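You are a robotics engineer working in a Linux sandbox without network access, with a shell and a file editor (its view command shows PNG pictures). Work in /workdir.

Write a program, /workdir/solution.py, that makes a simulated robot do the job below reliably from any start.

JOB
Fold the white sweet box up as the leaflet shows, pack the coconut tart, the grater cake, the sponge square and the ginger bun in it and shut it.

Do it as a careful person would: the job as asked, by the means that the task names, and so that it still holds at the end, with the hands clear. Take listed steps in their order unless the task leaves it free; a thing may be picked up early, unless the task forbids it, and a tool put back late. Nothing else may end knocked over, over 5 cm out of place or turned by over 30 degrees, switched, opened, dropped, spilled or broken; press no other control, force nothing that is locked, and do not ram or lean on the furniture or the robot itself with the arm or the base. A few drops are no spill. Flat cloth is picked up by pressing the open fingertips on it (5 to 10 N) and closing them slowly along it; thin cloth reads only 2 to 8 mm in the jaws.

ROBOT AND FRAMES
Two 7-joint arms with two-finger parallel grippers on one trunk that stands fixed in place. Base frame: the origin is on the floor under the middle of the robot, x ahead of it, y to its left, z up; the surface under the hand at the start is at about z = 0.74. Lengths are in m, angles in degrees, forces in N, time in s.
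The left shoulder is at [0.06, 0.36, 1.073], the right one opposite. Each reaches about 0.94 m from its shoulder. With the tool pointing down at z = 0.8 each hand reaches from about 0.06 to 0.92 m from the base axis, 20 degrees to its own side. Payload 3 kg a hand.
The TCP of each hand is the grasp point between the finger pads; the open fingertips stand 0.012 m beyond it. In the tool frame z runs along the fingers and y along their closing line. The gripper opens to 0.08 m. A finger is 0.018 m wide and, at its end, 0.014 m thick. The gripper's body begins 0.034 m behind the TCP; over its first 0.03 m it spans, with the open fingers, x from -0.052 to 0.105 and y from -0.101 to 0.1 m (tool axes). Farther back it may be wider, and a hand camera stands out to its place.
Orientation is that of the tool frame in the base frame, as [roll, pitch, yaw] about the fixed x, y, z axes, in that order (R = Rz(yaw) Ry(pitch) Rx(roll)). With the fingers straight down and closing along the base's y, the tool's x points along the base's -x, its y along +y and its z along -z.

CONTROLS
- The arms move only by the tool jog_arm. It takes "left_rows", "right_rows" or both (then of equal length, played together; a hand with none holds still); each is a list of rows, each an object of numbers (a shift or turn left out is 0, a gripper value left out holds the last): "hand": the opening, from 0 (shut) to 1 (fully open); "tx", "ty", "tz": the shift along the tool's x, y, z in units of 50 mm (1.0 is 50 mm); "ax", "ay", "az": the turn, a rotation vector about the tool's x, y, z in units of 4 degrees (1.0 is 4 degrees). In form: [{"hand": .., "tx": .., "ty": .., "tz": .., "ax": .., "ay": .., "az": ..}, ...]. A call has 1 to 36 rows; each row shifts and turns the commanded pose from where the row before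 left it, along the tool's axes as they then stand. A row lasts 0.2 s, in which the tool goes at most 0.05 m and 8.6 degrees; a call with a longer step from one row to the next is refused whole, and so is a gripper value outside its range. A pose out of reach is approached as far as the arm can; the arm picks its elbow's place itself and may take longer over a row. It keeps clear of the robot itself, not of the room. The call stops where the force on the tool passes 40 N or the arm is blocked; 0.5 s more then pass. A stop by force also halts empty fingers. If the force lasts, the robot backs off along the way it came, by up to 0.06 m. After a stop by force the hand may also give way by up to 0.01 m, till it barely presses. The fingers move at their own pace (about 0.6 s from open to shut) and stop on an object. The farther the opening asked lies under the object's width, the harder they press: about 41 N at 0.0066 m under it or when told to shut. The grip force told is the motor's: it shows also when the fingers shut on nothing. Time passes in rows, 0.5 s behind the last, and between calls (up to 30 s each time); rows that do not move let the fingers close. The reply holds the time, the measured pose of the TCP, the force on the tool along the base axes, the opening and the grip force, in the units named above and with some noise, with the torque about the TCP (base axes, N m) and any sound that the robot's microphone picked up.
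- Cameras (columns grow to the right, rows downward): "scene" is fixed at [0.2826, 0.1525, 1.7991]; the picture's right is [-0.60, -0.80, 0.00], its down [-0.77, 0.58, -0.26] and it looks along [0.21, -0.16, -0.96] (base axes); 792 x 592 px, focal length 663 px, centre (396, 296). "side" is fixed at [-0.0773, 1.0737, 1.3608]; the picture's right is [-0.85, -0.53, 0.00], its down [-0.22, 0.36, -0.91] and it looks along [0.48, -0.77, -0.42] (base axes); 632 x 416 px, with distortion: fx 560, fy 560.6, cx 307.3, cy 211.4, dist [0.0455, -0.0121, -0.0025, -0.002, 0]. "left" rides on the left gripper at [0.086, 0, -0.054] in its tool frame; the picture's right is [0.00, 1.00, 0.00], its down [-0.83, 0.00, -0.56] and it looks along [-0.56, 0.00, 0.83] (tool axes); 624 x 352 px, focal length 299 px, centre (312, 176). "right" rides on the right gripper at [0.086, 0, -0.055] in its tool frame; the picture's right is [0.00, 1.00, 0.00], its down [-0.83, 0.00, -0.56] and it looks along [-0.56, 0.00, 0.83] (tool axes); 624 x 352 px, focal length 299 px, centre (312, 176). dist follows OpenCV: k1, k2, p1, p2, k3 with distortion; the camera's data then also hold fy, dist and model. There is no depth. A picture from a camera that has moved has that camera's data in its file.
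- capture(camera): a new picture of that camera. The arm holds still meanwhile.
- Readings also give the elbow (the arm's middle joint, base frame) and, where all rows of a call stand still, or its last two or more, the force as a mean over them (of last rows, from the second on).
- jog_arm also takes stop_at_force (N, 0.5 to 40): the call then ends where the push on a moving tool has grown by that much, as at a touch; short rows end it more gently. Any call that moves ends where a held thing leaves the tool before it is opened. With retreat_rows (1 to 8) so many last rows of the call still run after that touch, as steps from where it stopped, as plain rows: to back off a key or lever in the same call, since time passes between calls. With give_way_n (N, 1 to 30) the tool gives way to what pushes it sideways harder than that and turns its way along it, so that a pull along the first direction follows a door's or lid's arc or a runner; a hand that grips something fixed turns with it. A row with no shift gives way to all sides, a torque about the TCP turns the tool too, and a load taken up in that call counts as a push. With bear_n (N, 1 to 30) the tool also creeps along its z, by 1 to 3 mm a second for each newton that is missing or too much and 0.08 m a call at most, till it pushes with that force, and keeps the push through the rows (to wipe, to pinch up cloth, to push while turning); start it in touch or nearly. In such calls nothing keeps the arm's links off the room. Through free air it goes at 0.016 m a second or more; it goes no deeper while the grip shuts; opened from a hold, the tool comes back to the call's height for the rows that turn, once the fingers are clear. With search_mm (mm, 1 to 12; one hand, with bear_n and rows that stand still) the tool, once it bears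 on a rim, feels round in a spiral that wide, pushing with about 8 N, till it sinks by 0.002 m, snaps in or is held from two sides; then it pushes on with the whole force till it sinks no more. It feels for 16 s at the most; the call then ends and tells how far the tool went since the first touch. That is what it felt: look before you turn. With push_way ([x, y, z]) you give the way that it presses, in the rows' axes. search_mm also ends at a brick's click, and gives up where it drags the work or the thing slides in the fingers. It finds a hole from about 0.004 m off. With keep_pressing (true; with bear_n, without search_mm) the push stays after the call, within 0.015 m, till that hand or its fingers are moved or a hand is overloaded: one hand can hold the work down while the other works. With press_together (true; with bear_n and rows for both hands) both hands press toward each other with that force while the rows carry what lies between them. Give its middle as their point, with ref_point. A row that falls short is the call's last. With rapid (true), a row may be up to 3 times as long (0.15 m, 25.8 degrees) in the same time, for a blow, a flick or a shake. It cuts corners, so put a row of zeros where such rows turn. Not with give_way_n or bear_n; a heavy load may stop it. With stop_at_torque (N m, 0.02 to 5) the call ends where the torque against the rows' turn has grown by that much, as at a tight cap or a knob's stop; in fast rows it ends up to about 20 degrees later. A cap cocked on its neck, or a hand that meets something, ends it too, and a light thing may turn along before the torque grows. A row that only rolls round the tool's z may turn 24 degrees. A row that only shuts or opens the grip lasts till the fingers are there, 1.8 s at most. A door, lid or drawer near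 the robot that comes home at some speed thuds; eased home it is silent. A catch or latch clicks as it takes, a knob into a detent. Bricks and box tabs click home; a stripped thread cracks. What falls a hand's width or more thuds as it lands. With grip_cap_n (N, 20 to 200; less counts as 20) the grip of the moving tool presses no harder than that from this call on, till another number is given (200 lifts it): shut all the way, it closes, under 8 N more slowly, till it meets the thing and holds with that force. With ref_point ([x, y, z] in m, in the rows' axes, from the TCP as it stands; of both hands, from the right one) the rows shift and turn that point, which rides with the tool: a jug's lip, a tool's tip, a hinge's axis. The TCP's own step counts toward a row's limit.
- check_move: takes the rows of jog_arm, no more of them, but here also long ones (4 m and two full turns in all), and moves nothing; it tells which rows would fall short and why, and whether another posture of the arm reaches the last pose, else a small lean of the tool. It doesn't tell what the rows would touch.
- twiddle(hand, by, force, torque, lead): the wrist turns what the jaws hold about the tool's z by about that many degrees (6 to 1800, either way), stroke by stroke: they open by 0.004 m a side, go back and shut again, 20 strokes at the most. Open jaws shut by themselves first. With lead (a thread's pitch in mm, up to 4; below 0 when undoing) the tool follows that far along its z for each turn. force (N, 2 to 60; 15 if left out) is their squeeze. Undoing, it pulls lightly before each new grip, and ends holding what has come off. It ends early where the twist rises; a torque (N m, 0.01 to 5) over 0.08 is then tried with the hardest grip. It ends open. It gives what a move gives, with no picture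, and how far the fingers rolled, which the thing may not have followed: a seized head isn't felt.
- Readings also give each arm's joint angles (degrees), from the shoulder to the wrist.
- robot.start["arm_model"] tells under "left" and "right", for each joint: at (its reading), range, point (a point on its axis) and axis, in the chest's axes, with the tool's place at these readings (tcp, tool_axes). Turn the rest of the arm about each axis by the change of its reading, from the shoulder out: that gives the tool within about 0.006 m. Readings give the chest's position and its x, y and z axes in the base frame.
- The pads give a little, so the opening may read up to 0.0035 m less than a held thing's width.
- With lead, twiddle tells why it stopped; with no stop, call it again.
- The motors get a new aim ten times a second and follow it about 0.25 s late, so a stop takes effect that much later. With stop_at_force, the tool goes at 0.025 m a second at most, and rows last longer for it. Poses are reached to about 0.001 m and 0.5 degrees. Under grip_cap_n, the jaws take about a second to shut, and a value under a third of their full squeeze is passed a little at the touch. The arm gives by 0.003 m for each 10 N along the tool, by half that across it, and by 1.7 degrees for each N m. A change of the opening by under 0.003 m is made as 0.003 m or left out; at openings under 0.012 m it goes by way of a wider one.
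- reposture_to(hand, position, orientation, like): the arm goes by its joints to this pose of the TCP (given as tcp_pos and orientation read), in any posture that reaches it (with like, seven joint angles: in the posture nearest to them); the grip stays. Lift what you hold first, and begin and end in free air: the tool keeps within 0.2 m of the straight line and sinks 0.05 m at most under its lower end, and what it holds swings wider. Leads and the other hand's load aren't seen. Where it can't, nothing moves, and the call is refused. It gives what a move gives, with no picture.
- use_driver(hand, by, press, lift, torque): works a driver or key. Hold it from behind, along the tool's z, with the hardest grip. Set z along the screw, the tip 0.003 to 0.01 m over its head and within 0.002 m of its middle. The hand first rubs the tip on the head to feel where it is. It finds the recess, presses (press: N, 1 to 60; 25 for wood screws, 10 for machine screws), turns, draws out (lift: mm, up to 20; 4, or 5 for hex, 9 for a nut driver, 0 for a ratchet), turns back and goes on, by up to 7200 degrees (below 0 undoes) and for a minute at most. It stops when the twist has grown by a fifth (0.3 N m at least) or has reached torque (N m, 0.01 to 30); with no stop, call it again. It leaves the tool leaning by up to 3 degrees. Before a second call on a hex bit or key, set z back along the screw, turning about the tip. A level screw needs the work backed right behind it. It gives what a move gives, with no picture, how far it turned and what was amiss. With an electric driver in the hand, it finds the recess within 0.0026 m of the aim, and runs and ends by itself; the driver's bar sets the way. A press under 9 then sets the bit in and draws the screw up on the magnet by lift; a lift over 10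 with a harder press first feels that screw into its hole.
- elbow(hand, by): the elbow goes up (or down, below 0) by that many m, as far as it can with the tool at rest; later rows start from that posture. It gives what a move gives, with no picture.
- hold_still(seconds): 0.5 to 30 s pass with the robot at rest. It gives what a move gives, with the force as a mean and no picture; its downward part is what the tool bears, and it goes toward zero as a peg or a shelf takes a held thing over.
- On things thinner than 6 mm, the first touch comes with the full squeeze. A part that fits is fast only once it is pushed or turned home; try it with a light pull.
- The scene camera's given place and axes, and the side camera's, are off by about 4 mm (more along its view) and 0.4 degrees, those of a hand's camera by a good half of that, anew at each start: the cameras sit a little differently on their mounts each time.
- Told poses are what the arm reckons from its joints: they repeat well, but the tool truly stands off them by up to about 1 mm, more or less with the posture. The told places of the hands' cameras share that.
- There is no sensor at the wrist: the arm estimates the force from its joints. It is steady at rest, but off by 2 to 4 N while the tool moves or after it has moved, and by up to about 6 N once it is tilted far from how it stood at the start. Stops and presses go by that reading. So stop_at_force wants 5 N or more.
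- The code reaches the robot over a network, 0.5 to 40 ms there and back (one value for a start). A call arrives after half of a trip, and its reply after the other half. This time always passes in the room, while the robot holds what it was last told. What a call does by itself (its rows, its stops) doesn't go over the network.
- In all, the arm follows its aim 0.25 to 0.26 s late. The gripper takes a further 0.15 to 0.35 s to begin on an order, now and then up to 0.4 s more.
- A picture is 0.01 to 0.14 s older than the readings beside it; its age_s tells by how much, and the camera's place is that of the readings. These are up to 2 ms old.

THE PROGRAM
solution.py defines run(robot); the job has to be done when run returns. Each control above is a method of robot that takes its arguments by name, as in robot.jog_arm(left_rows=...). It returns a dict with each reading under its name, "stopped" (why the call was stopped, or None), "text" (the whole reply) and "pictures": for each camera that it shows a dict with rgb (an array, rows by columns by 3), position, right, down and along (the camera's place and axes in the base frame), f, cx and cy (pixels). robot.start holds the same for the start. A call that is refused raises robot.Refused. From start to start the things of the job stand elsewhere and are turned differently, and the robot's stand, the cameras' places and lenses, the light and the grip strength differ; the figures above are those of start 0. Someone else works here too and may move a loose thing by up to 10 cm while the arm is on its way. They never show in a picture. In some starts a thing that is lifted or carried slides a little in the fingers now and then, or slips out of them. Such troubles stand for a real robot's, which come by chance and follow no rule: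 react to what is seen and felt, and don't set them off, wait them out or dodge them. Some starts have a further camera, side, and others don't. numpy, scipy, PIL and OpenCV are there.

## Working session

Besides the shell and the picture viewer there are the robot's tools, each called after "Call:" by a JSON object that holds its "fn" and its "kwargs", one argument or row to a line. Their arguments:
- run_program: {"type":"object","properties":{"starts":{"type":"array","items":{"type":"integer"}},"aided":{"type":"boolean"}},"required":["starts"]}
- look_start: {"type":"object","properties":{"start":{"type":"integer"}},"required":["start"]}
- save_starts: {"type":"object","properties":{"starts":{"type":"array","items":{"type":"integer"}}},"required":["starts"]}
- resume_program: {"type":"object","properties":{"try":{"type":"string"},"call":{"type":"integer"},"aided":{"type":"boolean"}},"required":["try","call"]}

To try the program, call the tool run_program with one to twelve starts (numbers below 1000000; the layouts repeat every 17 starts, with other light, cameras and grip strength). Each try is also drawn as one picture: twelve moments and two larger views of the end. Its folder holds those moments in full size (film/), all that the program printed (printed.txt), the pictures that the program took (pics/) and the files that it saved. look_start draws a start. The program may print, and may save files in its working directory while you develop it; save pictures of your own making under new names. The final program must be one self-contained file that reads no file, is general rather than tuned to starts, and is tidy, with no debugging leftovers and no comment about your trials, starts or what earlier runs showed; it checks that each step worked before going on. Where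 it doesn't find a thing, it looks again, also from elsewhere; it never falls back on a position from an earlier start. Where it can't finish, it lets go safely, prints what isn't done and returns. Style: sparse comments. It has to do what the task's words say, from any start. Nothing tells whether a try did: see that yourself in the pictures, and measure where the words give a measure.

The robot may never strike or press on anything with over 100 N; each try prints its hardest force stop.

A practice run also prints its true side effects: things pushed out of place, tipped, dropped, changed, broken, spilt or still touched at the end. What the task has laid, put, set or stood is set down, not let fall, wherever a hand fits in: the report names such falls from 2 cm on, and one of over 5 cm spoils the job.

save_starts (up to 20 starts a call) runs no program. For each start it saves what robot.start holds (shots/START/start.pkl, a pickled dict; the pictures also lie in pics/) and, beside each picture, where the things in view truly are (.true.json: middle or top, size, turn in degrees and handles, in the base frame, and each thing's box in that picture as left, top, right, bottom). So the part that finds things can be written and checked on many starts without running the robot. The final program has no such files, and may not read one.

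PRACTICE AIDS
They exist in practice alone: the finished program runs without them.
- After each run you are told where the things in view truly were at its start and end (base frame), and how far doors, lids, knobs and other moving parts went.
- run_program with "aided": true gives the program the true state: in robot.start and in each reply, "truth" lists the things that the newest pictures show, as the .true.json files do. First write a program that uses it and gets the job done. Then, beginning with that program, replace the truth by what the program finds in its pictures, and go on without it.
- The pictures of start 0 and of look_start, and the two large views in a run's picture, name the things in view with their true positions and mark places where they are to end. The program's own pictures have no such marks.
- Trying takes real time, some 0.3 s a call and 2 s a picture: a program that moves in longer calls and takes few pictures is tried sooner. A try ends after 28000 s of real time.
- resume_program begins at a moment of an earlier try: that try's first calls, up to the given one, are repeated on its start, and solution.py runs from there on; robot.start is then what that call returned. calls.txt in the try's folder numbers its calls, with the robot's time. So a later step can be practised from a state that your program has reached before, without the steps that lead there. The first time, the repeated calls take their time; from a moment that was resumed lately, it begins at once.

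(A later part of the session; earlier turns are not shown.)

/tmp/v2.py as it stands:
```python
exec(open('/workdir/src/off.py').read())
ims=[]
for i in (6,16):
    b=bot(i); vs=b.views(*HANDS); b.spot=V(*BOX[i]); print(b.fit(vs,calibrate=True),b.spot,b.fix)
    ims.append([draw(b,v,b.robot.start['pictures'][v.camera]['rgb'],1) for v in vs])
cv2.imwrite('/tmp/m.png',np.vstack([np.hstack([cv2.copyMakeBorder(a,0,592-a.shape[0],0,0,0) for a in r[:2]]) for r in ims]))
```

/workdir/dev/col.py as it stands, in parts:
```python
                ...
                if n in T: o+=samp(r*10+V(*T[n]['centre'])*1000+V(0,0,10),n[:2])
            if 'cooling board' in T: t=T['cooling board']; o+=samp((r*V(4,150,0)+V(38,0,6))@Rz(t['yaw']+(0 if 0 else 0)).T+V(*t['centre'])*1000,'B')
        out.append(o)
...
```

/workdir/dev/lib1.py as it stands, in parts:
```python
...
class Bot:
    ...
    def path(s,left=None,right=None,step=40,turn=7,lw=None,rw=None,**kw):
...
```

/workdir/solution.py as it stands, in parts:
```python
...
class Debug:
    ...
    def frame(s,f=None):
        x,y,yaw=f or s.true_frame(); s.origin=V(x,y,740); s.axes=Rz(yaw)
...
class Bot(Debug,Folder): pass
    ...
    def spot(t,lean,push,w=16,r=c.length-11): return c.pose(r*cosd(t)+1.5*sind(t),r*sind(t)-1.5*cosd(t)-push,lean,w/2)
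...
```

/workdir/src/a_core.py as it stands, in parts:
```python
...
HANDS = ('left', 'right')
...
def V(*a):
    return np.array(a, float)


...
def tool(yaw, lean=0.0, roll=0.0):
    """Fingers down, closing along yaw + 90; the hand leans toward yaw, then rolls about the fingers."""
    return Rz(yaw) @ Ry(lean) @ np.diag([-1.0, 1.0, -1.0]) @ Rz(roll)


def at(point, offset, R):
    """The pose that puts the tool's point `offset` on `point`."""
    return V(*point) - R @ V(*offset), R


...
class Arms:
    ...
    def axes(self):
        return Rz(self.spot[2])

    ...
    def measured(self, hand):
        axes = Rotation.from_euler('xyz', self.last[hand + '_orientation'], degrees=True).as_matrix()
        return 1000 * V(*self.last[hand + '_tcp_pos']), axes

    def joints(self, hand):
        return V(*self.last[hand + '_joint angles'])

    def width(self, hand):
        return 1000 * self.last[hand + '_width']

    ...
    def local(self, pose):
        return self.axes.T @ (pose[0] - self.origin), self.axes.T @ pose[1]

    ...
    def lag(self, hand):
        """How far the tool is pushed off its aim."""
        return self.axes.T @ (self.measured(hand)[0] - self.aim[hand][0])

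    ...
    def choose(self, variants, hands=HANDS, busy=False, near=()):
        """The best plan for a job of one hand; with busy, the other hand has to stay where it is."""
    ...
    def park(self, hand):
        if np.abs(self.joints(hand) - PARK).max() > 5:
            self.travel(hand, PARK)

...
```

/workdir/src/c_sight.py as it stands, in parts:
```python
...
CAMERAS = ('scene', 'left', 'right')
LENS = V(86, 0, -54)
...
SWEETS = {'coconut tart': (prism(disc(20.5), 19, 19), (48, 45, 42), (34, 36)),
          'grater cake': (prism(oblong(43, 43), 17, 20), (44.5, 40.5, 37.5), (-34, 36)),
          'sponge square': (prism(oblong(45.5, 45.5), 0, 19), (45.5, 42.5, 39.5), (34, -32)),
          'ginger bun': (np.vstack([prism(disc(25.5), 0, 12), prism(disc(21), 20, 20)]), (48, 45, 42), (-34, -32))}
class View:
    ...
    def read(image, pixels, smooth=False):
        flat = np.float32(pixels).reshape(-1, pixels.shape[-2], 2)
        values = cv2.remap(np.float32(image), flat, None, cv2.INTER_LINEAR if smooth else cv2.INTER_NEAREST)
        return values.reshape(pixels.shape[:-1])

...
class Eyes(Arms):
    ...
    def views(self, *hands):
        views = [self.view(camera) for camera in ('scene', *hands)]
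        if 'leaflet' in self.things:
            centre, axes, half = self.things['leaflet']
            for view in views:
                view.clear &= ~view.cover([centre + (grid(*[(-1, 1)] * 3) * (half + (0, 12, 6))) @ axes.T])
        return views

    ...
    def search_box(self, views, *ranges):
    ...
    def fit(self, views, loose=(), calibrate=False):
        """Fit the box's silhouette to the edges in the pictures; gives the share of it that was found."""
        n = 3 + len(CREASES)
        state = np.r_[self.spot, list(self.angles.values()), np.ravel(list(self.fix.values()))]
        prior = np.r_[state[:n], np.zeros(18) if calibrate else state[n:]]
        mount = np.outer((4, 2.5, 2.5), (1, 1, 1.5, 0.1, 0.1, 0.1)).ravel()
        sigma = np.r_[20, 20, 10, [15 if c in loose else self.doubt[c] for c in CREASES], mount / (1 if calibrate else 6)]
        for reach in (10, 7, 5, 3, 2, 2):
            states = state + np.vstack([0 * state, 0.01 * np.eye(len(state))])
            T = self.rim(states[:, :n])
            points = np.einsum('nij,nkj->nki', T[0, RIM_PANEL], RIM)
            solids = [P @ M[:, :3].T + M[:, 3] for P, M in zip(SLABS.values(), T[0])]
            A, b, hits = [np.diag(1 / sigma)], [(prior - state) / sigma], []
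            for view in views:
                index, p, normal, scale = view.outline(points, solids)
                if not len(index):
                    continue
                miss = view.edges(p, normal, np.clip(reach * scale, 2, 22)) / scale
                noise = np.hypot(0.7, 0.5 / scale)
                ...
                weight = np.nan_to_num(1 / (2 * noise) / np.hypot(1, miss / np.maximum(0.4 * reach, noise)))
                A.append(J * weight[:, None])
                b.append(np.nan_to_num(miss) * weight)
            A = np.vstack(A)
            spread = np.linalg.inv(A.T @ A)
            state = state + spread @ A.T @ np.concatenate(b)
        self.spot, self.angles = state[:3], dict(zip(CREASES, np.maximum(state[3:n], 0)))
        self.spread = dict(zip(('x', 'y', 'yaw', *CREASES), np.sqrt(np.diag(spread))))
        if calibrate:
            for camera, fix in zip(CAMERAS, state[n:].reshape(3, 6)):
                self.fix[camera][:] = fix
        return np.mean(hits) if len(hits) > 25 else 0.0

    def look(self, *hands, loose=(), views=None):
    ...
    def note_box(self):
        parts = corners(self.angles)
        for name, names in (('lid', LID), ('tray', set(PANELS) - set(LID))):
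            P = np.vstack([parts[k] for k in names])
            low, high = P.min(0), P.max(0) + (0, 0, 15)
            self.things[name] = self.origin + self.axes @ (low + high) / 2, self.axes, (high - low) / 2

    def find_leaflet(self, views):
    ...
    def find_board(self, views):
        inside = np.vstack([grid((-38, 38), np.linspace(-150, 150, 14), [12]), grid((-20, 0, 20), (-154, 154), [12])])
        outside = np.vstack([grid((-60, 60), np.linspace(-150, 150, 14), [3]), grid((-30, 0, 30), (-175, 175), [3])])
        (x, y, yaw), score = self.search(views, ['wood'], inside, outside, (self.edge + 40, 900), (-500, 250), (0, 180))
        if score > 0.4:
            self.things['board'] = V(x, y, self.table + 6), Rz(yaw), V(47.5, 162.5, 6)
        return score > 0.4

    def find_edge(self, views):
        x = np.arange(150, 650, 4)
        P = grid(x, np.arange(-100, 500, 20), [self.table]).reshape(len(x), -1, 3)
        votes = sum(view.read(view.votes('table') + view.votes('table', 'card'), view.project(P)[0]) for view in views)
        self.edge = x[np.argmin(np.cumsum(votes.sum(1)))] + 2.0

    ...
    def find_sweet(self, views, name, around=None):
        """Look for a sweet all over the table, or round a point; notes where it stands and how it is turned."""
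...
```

```bash
cd /workdir/dev; for t in 45 47 54 55 56; do echo "#### t$t"; cat t$t.py; done; echo '### maps'; cat maps.py
```

```text
#### t45
def setup(b):
    b.frame(); b.fixtures=[(V(872,54,873)+Rz(7)@V(-11,0,-9),Rz(7)@Ry(26.8),V(20,210,150))]
    b.clutter=[(b.origin,b.axes,V(130,340,60))]
def about(pose,point,R): return V(*point)+R@(pose[0]-V(*point)),R@pose[1]
def tipped(pose,t): return about(pose,(0,-88,0),Rx(t))
def flatten(b,h,c,depth,a=122,top=170):
    def spot(t,lean,push,w=16,r=c.length-11): return c.pose(r*cosd(t)+1.5*sind(t),r*sind(t)-1.5*cosd(t)-push,lean,w/2)
    r=c.length-depth
    b.shift(h,dz=-4,step=3); b.st('pressed',h)
    b.go(h,spot(a+2,90-a,3,8,r),width=8,step=3); b.st('w8',h)
    b.go(h,spot(132,-31,4,8,r+3),spot(142,-26,5,8),step=3); b.st('142',h)
    b.go(h,spot(150,-12,5),*[spot(t,0,4) for t in span(150,top,6)],width=16,step=4); b.wait(4); b.st('flat',h)
    b.go(h,*[spot(t,0,0) for t in span(top,135,12)],step=6); b.shift(h,dz=90,step=15); b.st('rel',h)
def flap(r,bw,out=0): return riding('flap',{'back':bw},astride(0,327+out,90,r+90))
def behind(total,r,push=0):
    lean=np.interp(total,(20,50,90,180),(76,60,35,15)); R=tool(90,lean)
    p,P=riding('lid',{'back':min(total,90),'lid':max(0,total-90)},(V(0,135.5+r,push),np.eye(3)))
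    return at(p,(9*np.sign(P[:,2]@R[:,0]),0,12),R)
def beh(total,r,push=0,roll=180):
    lean=np.interp(total,(20,50,90,130,180),(76,60,35,25,10)); R=tool(90,lean)
    lid=np.interp(total,(40,90,140,180),(4,20,50,90))
    p,P=riding('lid',{'back':total-lid,'lid':lid},(V(0,135.5+r,push),np.eye(3)))
    return at(p,(9*np.sign(P[:,2]@R[:,0]),0,12),R)
def main(b):
    setup(b); h='left'; D=15
    hs={(l,r):[moved(g,dz=60),g,tipped(g,20),moved(g,du=70)] for l in (20,) for r in (0,) for g in [about(Crease(0,-83.5,-90,50,r).pose(0,26,0),(0,-83.5,40),Ry(-l))]}
    b.park('left'); hold=b.choose(hs,('right',)); g=hold.poses[1]
    b.start(hold); b.grip('right',34); b.go('right',g); b.grip('right',0)
    def tip(t): b.go('right',tipped(moved(g,dz=1 if t else -1),t),turn=4)
    b.go('right',tipped(moved(g,dz=4),4),tipped(moved(g,du=70,dz=4),4),moved(g,du=70,dz=-1),step=15); b.origin=b.origin+b.axes@V(70,0,0); b.clutter=[(b.origin,b.axes,V(130,340,60))]
    b.cap('side'); b.st('moved','right')
    for u,v,yaw,L,top in ((0,298,90,40,166),(77,235,0,41,122),(-77,235,180,41,122)):
        W=lambda r: Crease(u,v,yaw,L,r)
        work=b.choose({r:[c.pose(35,130,0),c.pinch(70,D),c.pinch(122,D),c.pose(-30,5,0)] for r in (0,180) for c in [W(r)]},(h,),True)
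        b.start(work,True); c=W(work.key); b.grip(h,50); tip(12)
        p=c.pinch(70,D); o=c.axes[:,0]
        def out(d,dz): return moved(p,*(o*d+V(0,0,dz)))
        b.go(h,out(16,70),out(16,0),step=15)
        b.go(h,out(8,0),step=4)
        b.go(h,out(4,0),width=28,step=3); b.st('half',h)
        b.move({'right':[g],h:[p]},step=6,turn=4,widths={h:0}); b.wait(0.5); b.st('down',*HANDS)
        b.swing(h,c,D,70,122)
        if top>125: flatten(b,h,c,D,top=top)
        else: b.wait(4); b.swing(h,c,D,122,75); b.grip(h,30); b.shift(h,dz=90); b.st('rel')
    b.cap('side')
    work=b.choose({0:[moved(beh(24,140),dv=60,dz=-10),beh(24,140),beh(55,140),beh(92,140)]},(h,),True)
    b.start(work,True); b.grip(h,0); tip(18); b.go(h,moved(beh(24,140),dz=-10)); b.st('under',h); tip(0); b.st('on',h)
    b.go(h,*[beh(t,140) for t in span(24,84,6)]); b.st('raised',*HANDS); b.cap('side')
    b.grip('right',34); b.shift('right',dz=70)
    hs={0:[moved(g,dz=60),g] for g in [at((0,-88,51),(0,0,12),tool(-90,35,180))]}
    hold=b.choose(hs,('right',),True); b.start(hold,True); g=hold.poses[1]
    b.go('right',moved(g,dz=6),width=40); b.go('right',moved(g,dz=-4),step=3); b.st('hold','right')
    for t in (100,110,120,130,140,150):
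        b.go(h,beh(t,130),step=8); b.st(str(t),*HANDS); b.cap('side')
#### t47
def setup(b):
    b.frame(); b.fixtures=[(V(872,54,873)+Rz(7)@V(-11,0,-9),Rz(7)@Ry(26.8),V(20,210,150))]
    b.clutter=[(b.origin,b.axes,V(130,340,60))]
def about(pose,point,R): return V(*point)+R@(pose[0]-V(*point)),R@pose[1]
def tipped(pose,t): return about(pose,(0,-88,0),Rx(t))
def flatten(b,h,c,depth,a=122,top=170):
    def spot(t,lean,push,w=16,r=c.length-11): return c.pose(r*cosd(t)+1.5*sind(t),r*sind(t)-1.5*cosd(t)-push,lean,w/2)
    r=c.length-depth
    b.shift(h,dz=-4,step=3); b.st('pressed',h)
    b.go(h,spot(a+2,90-a,3,8,r),width=8,step=3); b.st('w8',h)
    b.go(h,spot(132,-31,4,8,r+3),spot(142,-26,5,8),step=3); b.st('142',h)
    b.go(h,spot(150,-12,5),*[spot(t,0,4) for t in span(150,top,6)],width=16,step=4); b.wait(4); b.st('flat',h)
    b.go(h,*[spot(t,0,0) for t in span(top,135,12)],step=6); b.shift(h,dz=90,step=15); b.st('rel',h)
def flap(r,bw,out=0): return riding('flap',{'back':bw},astride(0,327+out,90,r+90))
def behind(total,r,push=0):
    lean=np.interp(total,(20,50,90,180),(76,60,35,15)); R=tool(90,lean)
    p,P=riding('lid',{'back':min(total,90),'lid':max(0,total-90)},(V(0,135.5+r,push),np.eye(3)))
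    return at(p,(9*np.sign(P[:,2]@R[:,0]),0,12),R)
def tip2(pose,t): return moved(tipped(pose,t),dz=t)
def beh(total,t=0,push=0):
    lean=np.interp(total+t,(35,55,90,130,180),(55,45,30,22,8)); R=tool(90,lean)
    lid=np.interp(total,(0,40,90,140,180),(0,8,20,50,90)); r=np.interp(total,(0,90,140,180),(130,148,140,135))
    p,P=tip2(riding('lid',{'back':total-lid,'lid':lid},(V(0,135.5+r,push),np.eye(3))),t)
    return at(p-9*abs(P[:,2]@R[:,0])*P[:,2],(0,0,12),R)
def ear(s,e,r,a,up=0): return riding(f'{SIDES[s]} {ENDS[e]} ear',{SIDES[s]+' side':89,f'{SIDES[s]} {ENDS[e]} ear':a},astride(s*(110+up),e*(83.5+50),90-90*s,r))
def rim(b,busy=True):
    hs={0:[moved(g,dz=60),g] for g in [at((0,-88,51),(0,0,12),tool(-90,35,180))]}
    hold=b.choose(hs,('right',),True); b.start(hold,True); g=hold.poses[1]
    b.go('right',moved(g,dz=6),width=40); b.go('right',moved(g,dz=-4),step=3); b.st('hold','right')
def main(b):
    setup(b); h='left'; b.frame((568,203.5,-6.2)); b.clutter=[(b.origin,b.axes,V(130,340,60))]; g=b.pose('right'); q=b.joints('right')
    b.grip('right',34); b.shift('right',dz=70); q=b.joints('right'); rim(b); e=1; top=158
    for s in (1,-1):
        work=b.choose({r:[ear(s,e,r,82,60),ear(s,e,r,82),ear(s,e,r,top)] for r in (90,-90)},(h,),True); b.start(work,True); r=work.key
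        b.go(h,ear(s,e,r,82,30),width=30); b.go(h,ear(s,e,r,82)); b.grip(h,0)
        b.go(h,*[ear(s,e,r,a) for a in span(82,top,8)],turn=8.3)
        b.wait(3); b.st('top',h)
        b.go(h,*[ear(s,e,r,a) for a in span(top,92,8)],turn=8.3); b.grip(h,20); b.go(h,ear(s,e,r,92,60)); b.st('rel')
    b.unpress('right'); b.park('left'); b.travel('right',q,moved(g,dz=70)); b.grip('right',34); b.go('right',g); b.grip('right',0)
    work=b.choose({0:[moved(beh(-22,30),dv=50,dz=20),beh(-22,30),beh(8,30),beh(45),beh(84)]},(h,),True)
    b.start(work,True); b.grip(h,0); b.go('right',*[tip2(g,t) for t in span(0,30,5)]); b.go(h,beh(-22,30),step=15); b.st('under',h)
    b.go(h,*[beh(t,30) for t in span(-22,8,5)]); b.st('touch',h)
    b.move({'right':[tip2(g,t) for t in span(30,0,4)],h:[beh(45-t*37/30,t) for t in span(30,0,4)]},step=15); b.shift('right',dz=-1); b.st('on',h); b.cap('side')
    b.go(h,*[beh(t) for t in span(45,84,6)]); b.st('raised',*HANDS); b.cap('side')
    b.grip('right',34); b.shift('right',dz=70); rim(b)
    for t in (100,110,120,130,140,150):
        b.go(h,beh(t),step=8); b.st(str(t),*HANDS); b.cap('side')
#### t54
def setup(b):
    b.frame(); b.fixtures=[(V(872,54,873)+Rz(7)@V(-11,0,-9),Rz(7)@Ry(26.8),V(20,210,150))]
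    b.clutter=[(b.origin,b.axes,V(130,340,60))]
def about(pose,point,R): return V(*point)+R@(pose[0]-V(*point)),R@pose[1]
def tipped(pose,t): return about(pose,(0,-88,0),Rx(t))
def flatten(b,h,c,depth,a=122,top=170):
    def spot(t,lean,push,w=16,r=c.length-11): return c.pose(r*cosd(t)+1.5*sind(t),r*sind(t)-1.5*cosd(t)-push,lean,w/2)
    r=c.length-depth
    b.shift(h,dz=-4,step=3); b.st('pressed',h)
    b.go(h,spot(a+2,90-a,3,8,r),width=8,step=3); b.st('w8',h)
    b.go(h,spot(132,-31,4,8,r+3),spot(142,-26,5,8),step=3); b.st('142',h)
    b.go(h,spot(150,-12,5),*[spot(t,0,4) for t in span(150,top,6)],width=16,step=4); b.wait(4); b.st('flat',h)
    b.go(h,*[spot(t,0,0) for t in span(top,135,12)],step=6); b.shift(h,dz=90,step=15); b.st('rel',h)
def flap(r,bw,out=0): return riding('flap',{'back':bw},astride(0,327+out,90,r+90))
def behind(total,r,push=0):
    lean=np.interp(total,(20,50,90,180),(76,60,35,15)); R=tool(90,lean)
    p,P=riding('lid',{'back':min(total,90),'lid':max(0,total-90)},(V(0,135.5+r,push),np.eye(3)))
    return at(p,(9*np.sign(P[:,2]@R[:,0]),0,12),R)
def tip2(pose,t): return moved(tipped(pose,t),dz=t)
def beh(total,t=0,push=0):
    lean=np.interp(total+t,(35,55,90,130,180),(55,45,30,22,8)); R=tool(90,lean)
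    lid=np.interp(total,(0,40,90,140,180),(0,8,20,50,90)); r=np.interp(total,(0,90,140,180),(130,148,140,135))
    p,P=tip2(riding('lid',{'back':total-lid,'lid':lid},(V(0,135.5+r,push),np.eye(3))),t)
    return at(p-9*abs(P[:,2]@R[:,0])*P[:,2],(0,0,12),R)
def ear(s,e,r,a,up=0): return riding(f'{SIDES[s]} {ENDS[e]} ear',{SIDES[s]+' side':89,f'{SIDES[s]} {ENDS[e]} ear':a},astride(s*(110+up),e*(83.5+50),90-90*s,r))
def rim(b,busy=True):
    hs={0:[moved(g,dz=60),g] for g in [at((0,-88,51),(0,0,12),tool(-90,35,180))]}
    hold=b.choose(hs,('right',),True); b.start(hold,True); g=hold.poses[1]
    b.go('right',moved(g,dz=6),width=40); b.go('right',moved(g,dz=-4),step=3); b.st('hold','right')
def cheek(s,bw,lid,u,lean,roll,r=118,d=27):
    p,_=riding('lid',{'back':bw,'lid':lid},(V(0,135.5+r,1.5+d),np.eye(3)))
    return at(p+V(s*u,0,-4),(9*(1 if roll==0 else -1),0,12),tool(90-90*s,lean,roll))
def both_(b,ways):
    best=None
    A=[p for p in b.plans('left',ways(1)) if p.room>0]; B=[p for p in b.plans('right',ways(-1)) if p.room>0]
    for a in A:
        for c in B:
            room=min(a.room,c.room)
            ia=np.linspace(0,len(a.body)-1,5).round().astype(int); ic=np.linspace(0,len(c.body)-1,5).round().astype(int)
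            room=min(room,arm_gap(a.body[ia],c.body[ic]).min()-10); m=b.merit(room,a.cost+c.cost)
            if not best or m>best[0]: best=(m,a,c); a.shared=room
    return best[1:]

def pack(b):
    h='right'; b.park('left'); b.cap('scene')
    for name,w,(u,v) in (('coconut tart',52,(34,36)),('grater cake',42,(-34,36)),('sponge square',44,(34,-32)),('ginger bun',52,(-34,-32))):
        T=b.truth[name]; c=b.local((1000*V(*T['centre']),np.eye(3)))[0]; y0=T['yaw']-20
        yd=(45 if u*v>0 else -45)
        var={}
        for k in range(2):
            for j in range(2):
                g=(V(c[0],c[1],12+8+12),tool((y0 if w<50 else 142)+180*k)); d=(V(u,v,3+8+12),tool(yd+180*j))
                if v>0 and d[1][1,0]>0: continue
                var[k,j]=[moved(g,dz=70),g,moved(g,dz=70),moved(d,dz=80),d]
        p=b.choose(var,(h,)); b.start(p); g,d=p.poses[1],p.poses[-1]
        b.grip(h,66); b.go(h,g,step=15); b.grip(h,w-(2 if w<50 else 5)); b.wait(.5); log('%.1f/%.1f'%(b.width(h),b.last[h+'_grip_force']))
        b.go(h,p.poses[2],step=15); log('%.1f/%.1f'%(b.width(h),b.last[h+'_grip_force']))
        b.go(h,p.poses[3],step=30); b.go(h,moved(d,dz=8),step=20); b.go(h,moved(d,dz=.5),step=3); b.st('down',h); b.grip(h,w+6); b.shift(h,dz=80,step=20); b.cap('side')
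        log(name,b.local((1000*V(*b.truth[name]['centre']),np.eye(3)))[0])
def main(b):
    setup(b); b.frame((570,167.7,20))
    b.clutter=[(b.origin,b.axes,V(90,90,60)),(b.origin+b.axes@V(0,150,100),b.axes,V(100,80,110))]
    pack(b); b.park('right'); b.st('packed')
    lid=17; bw=43
    L,R=both_(b,lambda s:{(lean,roll):[moved(cheek(s,bw,lid,115,lean,roll),dz=40),cheek(s,bw,lid,77,lean,roll),cheek(s,80,40,77,lean,roll),cheek(s,88,72,77,lean,roll)] for lean in (15,25) for roll in (180,0)})
    b.start(R); b.start(L,True)
    def P(bw,lid,u): return {'left':cheek(1,bw,lid,u,*L.key),'right':cheek(-1,bw,lid,u,*R.key)}
    def mv(*ps,**k): b.move({h:[p[h] for p in ps] for h in HANDS},**k)
    mv(P(bw,lid,115),widths={'left':0,'right':0}); mv(P(bw,lid,96)); mv(P(bw,lid,86),step=3); b.st('half',*HANDS); mv(P(bw,lid,76),step=3); b.st('squeeze',*HANDS); b.cap('side')
    for x,y in ((62,28),(75,36),(82,46),(86,58),(88,72)):
        mv(P(x,y,76),step=8); b.cap('side'); b.st(f'{x},{y}',*HANDS)
    mv(P(88,72,100),step=8); b.st('free',*HANDS); b.cap('side'); b.wait(5); b.st('5s')
#### t55
def setup(b):
    b.frame(); b.fixtures=[(V(872,54,873)+Rz(7)@V(-11,0,-9),Rz(7)@Ry(26.8),V(20,210,150))]
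    b.clutter=[(b.origin,b.axes,V(130,340,60))]
def about(pose,point,R): return V(*point)+R@(pose[0]-V(*point)),R@pose[1]
def tipped(pose,t): return about(pose,(0,-88,0),Rx(t))
def flatten(b,h,c,depth,a=122,top=170):
    def spot(t,lean,push,w=16,r=c.length-11): return c.pose(r*cosd(t)+1.5*sind(t),r*sind(t)-1.5*cosd(t)-push,lean,w/2)
    r=c.length-depth
    b.shift(h,dz=-4,step=3); b.st('pressed',h)
    b.go(h,spot(a+2,90-a,3,8,r),width=8,step=3); b.st('w8',h)
    b.go(h,spot(132,-31,4,8,r+3),spot(142,-26,5,8),step=3); b.st('142',h)
    b.go(h,spot(150,-12,5),*[spot(t,0,4) for t in span(150,top,6)],width=16,step=4); b.wait(4); b.st('flat',h)
    b.go(h,*[spot(t,0,0) for t in span(top,135,12)],step=6); b.shift(h,dz=90,step=15); b.st('rel',h)
def flap(r,bw,out=0): return riding('flap',{'back':bw},astride(0,327+out,90,r+90))
def behind(total,r,push=0):
    lean=np.interp(total,(20,50,90,180),(76,60,35,15)); R=tool(90,lean)
    p,P=riding('lid',{'back':min(total,90),'lid':max(0,total-90)},(V(0,135.5+r,push),np.eye(3)))
    return at(p,(9*np.sign(P[:,2]@R[:,0]),0,12),R)
def tip2(pose,t): return moved(tipped(pose,t),dz=t)
def beh(total,t=0,push=0):
    lean=np.interp(total+t,(35,55,90,130,180),(55,45,30,22,8)); R=tool(90,lean)
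    lid=np.interp(total,(0,40,90,140,180),(0,8,20,50,90)); r=np.interp(total,(0,90,140,180),(130,148,140,135))
    p,P=tip2(riding('lid',{'back':total-lid,'lid':lid},(V(0,135.5+r,push),np.eye(3))),t)
    return at(p-9*abs(P[:,2]@R[:,0])*P[:,2],(0,0,12),R)
def ear(s,e,r,a,up=0): return riding(f'{SIDES[s]} {ENDS[e]} ear',{SIDES[s]+' side':89,f'{SIDES[s]} {ENDS[e]} ear':a},astride(s*(110+up),e*(83.5+50),90-90*s,r))
def rim(b,busy=True):
    hs={0:[moved(g,dz=60),g] for g in [at((0,-88,51),(0,0,12),tool(-90,35,180))]}
    hold=b.choose(hs,('right',),True); b.start(hold,True); g=hold.poses[1]
    b.go('right',moved(g,dz=6),width=40); b.go('right',moved(g,dz=-4),step=3); b.st('hold','right')
def both_(b,ways):
    best=None
    A=[p for p in b.plans('left',ways(1)) if p.room>0]; B=[p for p in b.plans('right',ways(-1)) if p.room>0]
    for a in A:
        for c in B:
            room=min(a.room,c.room)
            ia=np.linspace(0,len(a.body)-1,5).round().astype(int); ic=np.linspace(0,len(c.body)-1,5).round().astype(int)
            room=min(room,arm_gap(a.body[ia],c.body[ic]).min()-10); m=b.merit(room,a.cost+c.cost)
            if not best or m>best[0]: best=(m,a,c); a.shared=room
    return best[1:]

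def cheek(s,bw,lid,u,lean,r=128,d=22,skew=12):
    p,_=riding('lid',{'back':bw,'lid':lid},(V(0,135.5+r,1.5+d),np.eye(3)))
    R=tool(90-90*s-s*skew,lean,180)
    c=np.sign(R.T@V(-s,-.01,0))*V(9,14,0)+V(0,0,12)
    return at(p+V(s*u,0,0),c,R)
def main(b):
    setup(b); b.frame((570,167.7,20))
    b.clutter=[(b.origin,b.axes,V(90,90,60)),(b.origin+b.axes@V(0,150,100),b.axes,V(100,80,110))]
    lid=17; bw=43
    L,R=both_(b,lambda s:{(lean,):[moved(cheek(s,bw,lid,115,lean),dz=40),cheek(s,bw,lid,77,lean),cheek(s,80,40,77,lean),cheek(s,88,72,77,lean)] for lean in (22,15)})
    b.start(R); b.start(L,True)
    def P(bw,lid,u): return {'left':cheek(1,bw,lid,u,*L.key),'right':cheek(-1,bw,lid,u,*R.key)}
    def mv(*ps,**k): b.move({h:[p[h] for p in ps] for h in HANDS},**k)
    mv(P(bw,lid,115),widths={'left':0,'right':0}); mv(P(bw,lid,93)); mv(P(bw,lid,83),step=3); b.st('half',*HANDS); mv(P(bw,lid,77.5),step=3); b.st('squeeze',*HANDS); b.cap('side')
    for x,y in ((62,28),(75,36),(82,46),(86,58),(88,72)):
        mv(P(x,y,77.5),step=8); b.cap('side'); b.st(f'{x},{y}',*HANDS)
    mv(P(88,72,100),step=8); b.st('free',*HANDS); b.cap('side'); b.wait(5); b.st('5s')
#### t56
def setup(b):
    b.frame(); b.fixtures=[(V(872,54,873)+Rz(7)@V(-11,0,-9),Rz(7)@Ry(26.8),V(20,210,150))]
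    b.clutter=[(b.origin,b.axes,V(130,340,60))]
def about(pose,point,R): return V(*point)+R@(pose[0]-V(*point)),R@pose[1]
def tipped(pose,t): return about(pose,(0,-88,0),Rx(t))
def flatten(b,h,c,depth,a=122,top=170):
    def spot(t,lean,push,w=16,r=c.length-11): return c.pose(r*cosd(t)+1.5*sind(t),r*sind(t)-1.5*cosd(t)-push,lean,w/2)
    r=c.length-depth
    b.shift(h,dz=-4,step=3); b.st('pressed',h)
    b.go(h,spot(a+2,90-a,3,8,r),width=8,step=3); b.st('w8',h)
    b.go(h,spot(132,-31,4,8,r+3),spot(142,-26,5,8),step=3); b.st('142',h)
    b.go(h,spot(150,-12,5),*[spot(t,0,4) for t in span(150,top,6)],width=16,step=4); b.wait(4); b.st('flat',h)
    b.go(h,*[spot(t,0,0) for t in span(top,135,12)],step=6); b.shift(h,dz=90,step=15); b.st('rel',h)
def flap(r,bw,out=0): return riding('flap',{'back':bw},astride(0,327+out,90,r+90))
def behind(total,r,push=0):
    lean=np.interp(total,(20,50,90,180),(76,60,35,15)); R=tool(90,lean)
    p,P=riding('lid',{'back':min(total,90),'lid':max(0,total-90)},(V(0,135.5+r,push),np.eye(3)))
    return at(p,(9*np.sign(P[:,2]@R[:,0]),0,12),R)
def tip2(pose,t): return moved(tipped(pose,t),dz=t)
def beh(total,t=0,push=0):
    lean=np.interp(total+t,(35,55,90,130,180),(55,45,30,22,8)); R=tool(90,lean)
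    lid=np.interp(total,(0,40,90,140,180),(0,8,20,50,90)); r=np.interp(total,(0,90,140,180),(130,148,140,135))
    p,P=tip2(riding('lid',{'back':total-lid,'lid':lid},(V(0,135.5+r,push),np.eye(3))),t)
    return at(p-9*abs(P[:,2]@R[:,0])*P[:,2],(0,0,12),R)
def ear(s,e,r,a,up=0): return riding(f'{SIDES[s]} {ENDS[e]} ear',{SIDES[s]+' side':89,f'{SIDES[s]} {ENDS[e]} ear':a},astride(s*(110+up),e*(83.5+50),90-90*s,r))
def rim(b,busy=True):
    hs={0:[moved(g,dz=60),g] for g in [at((0,-88,51),(0,0,12),tool(-90,35,180))]}
    hold=b.choose(hs,('right',),True); b.start(hold,True); g=hold.poses[1]
    b.go('right',moved(g,dz=6),width=40); b.go('right',moved(g,dz=-4),step=3); b.st('hold','right')
def both_(b,ways):
    best=None
    A=[p for p in b.plans('left',ways(1)) if p.room>0]; B=[p for p in b.plans('right',ways(-1)) if p.room>0]
    for a in A:
        for c in B:
            room=min(a.room,c.room)
            ia=np.linspace(0,len(a.body)-1,5).round().astype(int); ic=np.linspace(0,len(c.body)-1,5).round().astype(int)
            room=min(room,arm_gap(a.body[ia],c.body[ic]).min()-10); m=b.merit(room,a.cost+c.cost)
            if not best or m>best[0]: best=(m,a,c); a.shared=room
    return best[1:]

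def cheek(s,bw,lid,u,lean,r=128,d=22,skew=12):
    p,_=riding('lid',{'back':bw,'lid':lid},(V(0,135.5+r,1.5+d),np.eye(3)))
    R=tool(90-90*s-s*skew,lean,180)
    c=np.sign(R.T@V(-s,-.01,0))*V(9,14,0)+V(0,0,12)
    return at(p+V(s*u,0,0),c,R)

def main(b):
    setup(b); b.frame(); b.clutter=[(b.origin,b.axes,V(90,90,120))]
    b.move({h:[moved(b.pose(h),dz=70)] for h in HANDS}); b.park('left')
    def P(lid,R): 
        p,_=riding('lid',{'back':90,'lid':lid},(V(0,135.5+135,0),np.eye(3))); return at(p,(0,0,12),R)
    w=b.choose({y:[moved(P(67,tool(y)),dz=50),P(90,tool(y))] for y in (0,180)},('right',)); h=b.start(w); R=w.poses[0][1]
    for lid in (67,75,80,85,88,90,91.5):
        b.go(h,P(lid,R),step=3); b.st(str(lid),h)
    b.wait(4); b.st('held',h); b.shift(h,dz=60); b.st('free'); b.park(h); b.cap('side'); b.wait(30); b.st('30s'); b.cap('scene'); log(b.truth['white sweet box lid'],b.truth['white sweet box'])
### maps
import os; os.environ['OMP_NUM_THREADS']='1'; os.environ['OPENBLAS_NUM_THREADS']='1'
exec(open('/workdir/dev/off.py').read())
s=open('/workdir/dev/t55.py').read(); exec(s[:s.index('def main(b):')])
from multiprocessing import Pool
B=bot(3); B.fixtures=[]
for h in HANDS: B.last[h+'_joint angles']=PARK
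def tilt(c,t): return moved(c.pinch(90,11),163*(cosd(t)-1),0,163*sind(t))
def ear(s,e,r,a,up=0): return riding(f'{SIDES[s]} {ENDS[e]} ear',{SIDES[s]+' side':84,f'{SIDES[s]} {ENDS[e]} ear':a},astride(s*(110+up),e*(83.5+48),90-90*s,r))
def carry(r,f,t): return moved(riding('inner',{'front':f,'top':t},astride(0,-177,-90,r+90)),dz=1)
def pr(holder,hs,ws): return B.choose_pair(holder,hs,ws)[0].shared
PIN=lambda: {l:[moved(g,dz=60),g,tipped(g,12)] for l in (0,) for g in [Crease(0,-83.5,-90,50,0).pose(0,26,0)]}
def wing(u,v,yaw,L): return pr('right',PIN(),{r:[c.pose(35,130,0),c.pinch(70,15),c.pinch(122,15),c.pose(-30,5,0)] for r in (0,180) for c in [Crease(u,v,yaw,L,r)]})
def sq(bw,lid):
    try: L,R=both_(B,lambda s:{(lean,):[moved(cheek(s,bw,lid,110,lean),dz=40),cheek(s,bw,lid,77,lean),cheek(s,80,40,77,lean),cheek(s,88,72,77,lean)] for lean in (22,15)})
    except TypeError: raise Trouble
    return L.shared
JOBS={
'stroke':lambda: pr('right',holds([(-45,-45)],(225,),((25,180),),70),{r:[moved(c.pad(0,-6),dz=75),c.pad(0,7),c.pad(55,2),c.bite(22,22,11),c.pinch(90,11)] for r in (0,180) for c in [side(1,25,r)]}),
'tilt':lambda: pr('right',holds([(-104,-45)],(225,),((25,180),)),{r:[c.pinch(90,11),tilt(c,46)] for r in (0,180) for c in [side(1,25,r)]}),
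'nearflip':lambda: B.choose({r:[moved(c.bite(22,22,11),dz=70),c.bite(22,22,11),c.pinch(70,11),c.pinch(105,11)] for r in (0,180) for c in [side(-1,0,r)]}).room,
'over':lambda: pr('right',holds([(0,-174)],(-90,),((10,0),(5,180)),70),{y:[moved(side_way(1,10,y)[0],dz=60)]+[side_way(s,10,y)[k] for s in (1,-1) for k in (0,-1)] for y in (90,-90)}),
'backear':lambda: min(pr('right',holds([(0,-174)],(-90,),((10,0),(5,180)),70),{r:[ear(s,1,r,0,60)]+[ear(s,1,r,a) for a in (0,80,158)] for r in (90,-90)}) for s in (1,-1)),
'frontear':lambda: min(pr('left',holds([(0,126)],(90,),((18,180),(25,0)),70),{r:[ear(s,-1,r,0,60)]+[ear(s,-1,r,a) for a in (0,70,108)] for r in (90,-90)}) for s in (1,-1)),
'front':lambda: pr('left',holds([(0,126)],(90,),((18,180),(25,0)),70),{r:[moved(c.pad(0,-5),dz=75),c.pad(0,7),c.bite(25,22,11),carry(r,0,68),carry(r,78,32),F.pose(0,30,0)] for r in (0,180) for c,F in [(Crease(0,-135.5,-90,52.5,r),Crease(0,-86.5,-90,101.5,r))]}),
'flap':lambda: wing(0,298,90,40),'farwing':lambda: wing(77,235,0,41),'nearwing':lambda: wing(-77,235,180,41),
'raise':lambda: pr('right',PIN(),{0:[moved(beh(-22,30),dv=50,dz=20),beh(-22,30),beh(8,30),beh(45),beh(84)]}),
'sq43':lambda: sq(43,17),'sq35':lambda: sq(35,8)}
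def one(a):
    j,x,y,yaw=a; B.origin=V(x,y,740); B.axes=Rz(yaw)
    try: return JOBS[j]()
    except Trouble: return -1
if __name__=='__main__':
  XS=(400,460,520,580,640); YS=(320,240,160,80); W=(-20,0,20,40)
  with Pool(2) as P:
    for j in sys.argv[1:] or JOBS:
        t=time.time(); r=np.reshape(P.map(one,[(j,x,y,w) for x in XS for w in W for y in YS]),(5,4,4))
        print(j,'%.0fs'%(time.time()-t),'| yaw',W,'y',YS)
        for x,row in list(zip(XS,r))[::-1]: print(x,' | '.join(' '.join('%2.0f'%min(v,99) if v>0 else ' .' for v in q) for q in row),flush=True)
```

View /workdir/start0/pics/000_scene.png

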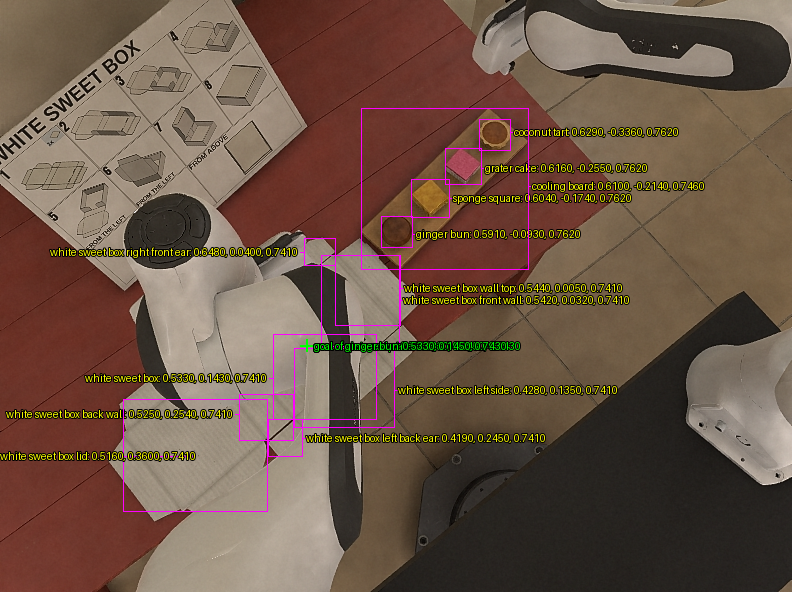

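```bash
cd /workdir; cat dev/starts.py | head -30; cat dev/crop.py; ls shots/0 shots/0/pics; grep -n "pad_lift" -r dev/old dev/*.py | head -5; grep -n "def pad_lift" -A14 runs/*/solution.py 2>/dev/null| head -20; ls runs/083_start3
```

```text
import json,glob
def truth(i):
    d={}
    for f in glob.glob(f'/workdir/shots/{i}/pics/*.true.json'):
        for t in json.load(open(f))['things']: d[t['name']]=t
    return d
import sys,cv2,numpy as np,glob
d=sys.argv[1]; x0,y0,x1,y1=map(int,sys.argv[2].split(',')); k=float(sys.argv[3]); n=int(sys.argv[4])
ims=[cv2.resize(cv2.imread(glob.glob(f'{d}/pics/{a}*.png')[0])[y0:y1,x0:x1],None,fx=k,fy=k,interpolation=cv2.INTER_CUBIC) for a in sys.argv[5:]]
while len(ims)%n: ims.append(ims[0]*0)
cv2.imwrite('/tmp/m.png',np.vstack([np.hstack(ims[i:i+n]) for i in range(0,len(ims),n)]))
shots/0:
pics
start.pkl

shots/0/pics:
000_left.json
000_left.png
000_left.true.json
000_right.json
000_right.png
000_right.true.json
000_scene.json
000_scene.png
000_scene.true.json
000_side.json
000_side.png
000_side.true.json
dev/t20.py:8:    b.pad_lift('left',c,0,22)
dev/t20.py:10:        b.pad_lift('left',c,b.ang('RS'),42)
dev/t21.py:8:        b.pad_lift('left',c,b.ang('RS'),42)
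runs/033_start3/solution.py:425:    def pad_lift(self, hand, crease, top=45):
runs/033_start3/solution.py-426-        self.go(hand, moved(crease.pad(0, -4), dz=5), width=80)
runs/033_start3/solution.py-427-        self.go(hand, crease.pad(0, -4), step=2)
runs/033_start3/solution.py-428-        self.go(hand, crease.pad(0, 7), step=3)
runs/033_start3/solution.py-429-        self.st('squeeze', *HANDS)
runs/033_start3/solution.py-430-        self.go(hand, *[crease.pad(a, np.interp(a, (0, 15, 30, 45), (7, 6.5, 4, 2))) for a in span(0, top, 5)], step=6)
runs/033_start3/solution.py-431-        self.wait(2)
runs/033_start3/solution.py-432-        self.st('lift', *HANDS)
runs/033_start3/solution.py-433-        self.go(hand, crease.pad(top - 10, 1), crease.pad(top - 20, 0), crease.pad(18, -6), step=8)
runs/033_start3/solution.py-434-        self.shift(hand, dz=60)
runs/033_start3/solution.py-435-
runs/033_start3/solution.py-436-    @staticmethod
runs/033_start3/solution.py-437-    def first_bite(crease, a):
runs/033_start3/solution.py-438-        lean = min(22, a)
runs/033_start3/solution.py-439-        return lean, min(11, (crease.length * sind(a) - 1.5 - 14 * sind(lean)) / cosd(lean))
--
runs/034_start3/solution.py:425:    def pad_lift(self, hand, crease, rest, top):
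runs/034_start3/solution.py-426-        below = crease.length * sind(rest) + 1
runs/034_start3/solution.py-427-        self.go(hand, moved(crease.pad(0, -4), dz=5), width=70)
runs/034_start3/solution.py-428-        self.go(hand, crease.pad(0, -4, 1), step=2)
calls.txt
film
film.png
log.txt
pics
printed.txt
solution.py
```

```bash
cd /workdir; python - <<'E'
import sys; sys.path.insert(0,'dev')
from starts import truth
print([ (truth(i)['white sweet box']['centre'][2], truth(i).get('cooling board',{}).get('centre',[0,0,0])[2]) for i in range(17)])
print(list(truth(0)))
s=open('src/c_sight.py').read()
s=s.replace('''        for reach in (10, 7, 5, 3, 2, 2):
            states = state + np.vstack([0 * state, 0.01 * np.eye(len(state))])
''','''        for reach in (10, 7, 5, 3, 2, 2):
            states = state + np.vstack([0 * state, 0.01 * np.eye(len(state))])
            self.adjust(state[n:])
''')
s=s.replace('''        if calibrate:
            for camera, fix in zip(CAMERAS, state[n:].reshape(3, 6)):
                self.fix[camera][:] = fix
        return np.mean(hits) if len(hits) > 25 else 0.0
''','''        self.adjust((state if calibrate else prior)[n:])
        return np.mean(hits) if len(hits) > 25 else 0.0

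    def adjust(self, fixes):
        for camera, fix in zip(CAMERAS, fixes.reshape(3, 6)):
            self.fix[camera][:] = fix
''')
open('src/c_sight.py','w').write(s)
E
cat >> src/b_box.py <<'E'


def astride(u, v, way, roll):
    """On the flat blank: the jaws on the card's faces with their tips at (u, v), reaching in from `way`."""
    return at((u, v, 1.5), (0, 0, 12), tool(way, 90, roll))
E
cat > src/dbg.py <<'E'

import pickle,time,copy
np.set_printoptions(suppress=True, precision=1, linewidth=200)
LOG=open('log.txt','w')
def log(*a): print(*a,file=LOG,flush=True)
SHORT={'right side':'RS','left side':'LS','right back ear':'RB','left back ear':'LB','right front ear':'RF','left front ear':'LF','front wall':'FW','wall top':'WT','inner wall':'IW','back wall':'BW','lid':'LID','lid flap':'FL','right lid wing':'RW','left lid wing':'LW'}
MINE={'far side':'RS','near side':'LS','far back ear':'RB','near back ear':'LB','far front ear':'RF','near front ear':'LF','front':'FW','top':'WT','inner':'IW','back':'BW','lid':'LID','flap':'FL','far wing':'RW','near wing':'LW'}
KEEP=('spot','angles','doubt','fix','things','edge','sweets','table')
class Debug:
    truth={}; seen=set(); n=0; pics=0
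    def note(s,rep):
        if rep.get('truth'):
            s.seen=set()
            for t in rep['truth']: s.truth[t['name']]=t; s.seen.add(t['name'])
    def call(s,name,**kw):
        try: rep=super().call(name,**kw)
        except Trouble as t: s.n+=1; log(s.n,'REFUSED',t); raise
        s.n+=1; s.note(rep)
        extra=[l for l in rep['text'].split('\n') if l.strip() and not l.startswith(('t:','left_','right_','chest','stopped','left joints','right joints','picture','stops so far'))]
        if name=='capture': extra=[]; s.rep=rep; s.pics+=1
        if extra or rep['stopped']: log(s.n,name,'TEXT',extra,'STOP',rep['stopped'])
        if name=='reposture_to':
            d=np.abs(s.joints(kw['hand'])-kw['like']).max()
            if d>8: log(s.n,'repost',kw['hand'],s.joints(kw['hand']),V(*kw['like']))
        return rep
    def state(s): return copy.deepcopy({k:getattr(s,k) for k in KEEP if hasattr(s,k)})
    def view(s,camera):
        v=super().view(camera); v.n=s.n
        pic=dict(s.rep['pictures'][camera]); pic['rgb']=cv2.imencode('.png',pic['rgb'])[1]
        pickle.dump(({k:x for k,x in s.last.items() if k not in ('pictures','text','truth')},camera,pic),open(f'v{s.n}.pkl','wb'))
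        return v
    def true_angles(s): return {m:s.truth[k]['now'] for m,c in MINE.items() for k in ['white sweet box '+{v:k for k,v in SHORT.items()}[c]] if k in s.seen}
    def true_frame(s):
        B=s.truth['white sweet box']; x,y=np.array(B['centre'][:2])*1000; yaw=B['yaw']; ys=[]
        for a,b_,off in (('left side','right side',0),('front wall','back wall',-90)):
            a,b_='white sweet box '+a,'white sweet box '+b_
            if a in s.seen and b_ in s.seen:
                d=np.array(s.truth[b_]['pivot'])-s.truth[a]['pivot']; ys.append(np.degrees(np.arctan2(d[1],d[0]))+off)
        return V(x,y,np.mean([yaw]+[q for q in ys if abs(q-yaw)<1]))
    def fit(s,views,*a,**k):
        s.used=views; s.share=super().fit(views,*a,**k); return s.share
    def errs(s,loose=()):
        T=s.true_angles()
        e='' if 'white sweet box' not in s.seen else s.spot-s.true_frame()
        return f"sh{s.share:.2f} {s.spot.round()} err{e} "+' '.join(f"{MINE[c]}={a:.0f}"+(f"({T[c]:.0f})" if c in T else '')+(f"~{s.spread[c]:.1f}" if c in loose else '') for c,a in s.angles.items() if c in loose or abs(a-T.get(c,a))>4)
    def look(s,*hands,loose=(),views=None):
        st=s.state(); t=time.process_time(); views=views or s.views(*hands)
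        pickle.dump((st,[v.n for v in views],loose,s.true_angles(),s.true_frame() if 'white sweet box' in s.seen else None),open(f'look{s.n}.pkl','wb'))
        try: d=super().look(*hands,loose=loose,views=views)
        except Trouble: log(s.n,'LOOK FAILED',s.errs(loose)); raise
        log(s.n,'look',''.join(v.camera[0] for v in views),'d%.0f'%d,s.errs(loose),'%.1fs'%(time.process_time()-t)); return d
    def st(s,tag,*hs):
        B=s.truth.get('white sweet box')
        bx='' if B is None else f"box{s.axes.T@(np.array(B['centre'])*1000-s.origin)} {B['yaw']-s.spot[2]:.0f} t{B['tilt']}"
        log(s.n,tag,*[f"{h[0]}{s.local(s.measured(h))[0].round()} e{s.lag(h)} w{s.width(h):.1f}/{s.last[h+'_grip_force']:.0f}" for h in hs],' '.join(f"{SHORT[k[16:]]}{'' if k in s.seen else '?'}={t['now']:.0f}" for k,t in s.truth.items() if 'now' in t and abs(t['now'])>1.4),bx)
    def cap(s,c): return s.call('capture',camera=c)['pictures'][c]
    def start(s,plan,busy=False):
        log(s.n,'plan',plan.hand[0],plan.key,'room %.0f'%plan.room)
        return super().start(plan,busy)
E
cat > src/d_steps.py <<'E'


# ---------------------------------------------------------------- the job

def gaze(point, yaw, distance, lean=0.0):
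    """The pose from which the hand's camera looks at a point, facing yaw."""
    return at(point, LENS + distance * V(-0.56, 0, 0.83), tool(yaw, lean))


class Folder(Eyes):
    def peek(self, hand, point, yaws, distance=330, busy=False):
        """Bring a hand's camera to bear on a point of the work frame."""
        variants = {(yaw, d): [gaze(point, yaw, d)] for yaw in yaws for d in (distance, distance + 80)}
        self.start(self.choose(variants, (hand,), busy), busy)

    def survey(self):
        for hand in HANDS:
            self.park(hand)
        views = [self.view('scene')]
        for hand, y in zip(HANDS, (250, -150)):
            self.start(self.choose({0: [self.local(gaze((560, y, self.table), 0, 500, 18))]}, (hand,)))
        views += [self.view(hand) for hand in HANDS]
        self.find_edge(views)
        self.find_leaflet(views)
        self.find_board(views)
        self.blind(views)
        self.search_box(views, (self.edge - 20, 800), (-100, 500), (-75, 75))
        self.note_box()
        for name in SWEETS:
            self.find_sweet(views, name)
        views = views[:1]
        for hand in HANDS:
            for yaw in (-80, 0, 80):
                self.peek(hand, (0, 40, 0), (yaw, yaw * 0.7, yaw * 0.4))
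                views.append(self.view(hand))
        self.blind(views)
        return self.fit(views, calibrate=True)
E
python - <<'E'
s=open('/workdir/src/c_sight.py').read()
s=s.replace('''        views = [self.view(camera) for camera in ('scene', *hands)]
        if 'leaflet' in self.things:''','''        return self.blind([self.view(camera) for camera in ('scene', *hands)])

    def blind(self, views):
        """Blank out the leaflet, which looks like the card."""
        if 'leaflet' in self.things:''')
open('/workdir/src/c_sight.py','w').write(s)
E
cat > src/t_survey.py <<'E'
class Bot(Debug,Folder): pass
def run(robot):
    b=Bot(robot); b.note(robot.start)
    try:
        t=time.process_time(); b.survey(); log(b.errs(),time.process_time()-t,b.last['t']); log(b.fix); log(b.edge,{k:v[0] for k,v in b.things.items()})
        log({k:(p[:2]-1000*V(*b.truth[k]['centre'][:2]),(y-b.truth[k]['yaw']+45)%90-45) for k,(p,y) in b.sweets.items()})
        pickle.dump((b.state(),b.truth,b.true_frame()),open('end.pkl','wb'))
    except Trouble as t:
        log('TROUBLE',t); b.st('halt','left','right')
E
cat > mk.sh <<'E'
#!/bin/sh
cd /workdir/src; if [ "$1" = final ]; then cat a_core.py b_box.py c_sight.py d_steps.py e_run.py; else cat a_core.py b_box.py c_sight.py d_steps.py dbg.py $1.py; fi > ../solution.py
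E
./mk.sh t_survey; python /tmp/v2.py
```

```text
[(0.741, 0.746), (0.741, 0.746), (0.741, 0.746), (0.741, 0.746), (0.741, 0.746), (0.741, 0), (0.741, 0.746), (0.741, 0.746), (0.741, 0.746), (0.741, 0), (0.741, 0), (0.741, 0.746), (0.741, 0), (0.741, 0.746), (0.741, 0.746), (0.741, 0.746), (0.741, 0)]
['white sweet box', 'coconut tart', 'white sweet box inside', 'grater cake', 'sponge square', 'ginger bun', 'white sweet box back wall', 'white sweet box right side', 'white sweet box left side', 'white sweet box right back ear', 'cooling board', 'white sweet box left back ear', 'white sweet box front wall', 'white sweet box wall top', 'white sweet box right front ear', 'white sweet box lid']
0.98068669527897 [603.  339.7   5.8] {'scene': array([-0.2, -0.1,  8. , -0. , -0.1, -0.1]), 'left': array([-2.1, -1.8,  1.6,  0.2, -0.1,  0.1]), 'right': array([ 2.2,  1.1,  1.7, -0. ,  0.1,  0. ])}
0.9125 [603.8 232.  -19.1] {'scene': array([-1.3, -2. , 12.8, -0.1, -0.3,  0.2]), 'left': array([-1.2, -0.5,  6.1,  0. ,  0. , -0. ]), 'right': array([0., 0., 0., 0., 0., 0.])}
```

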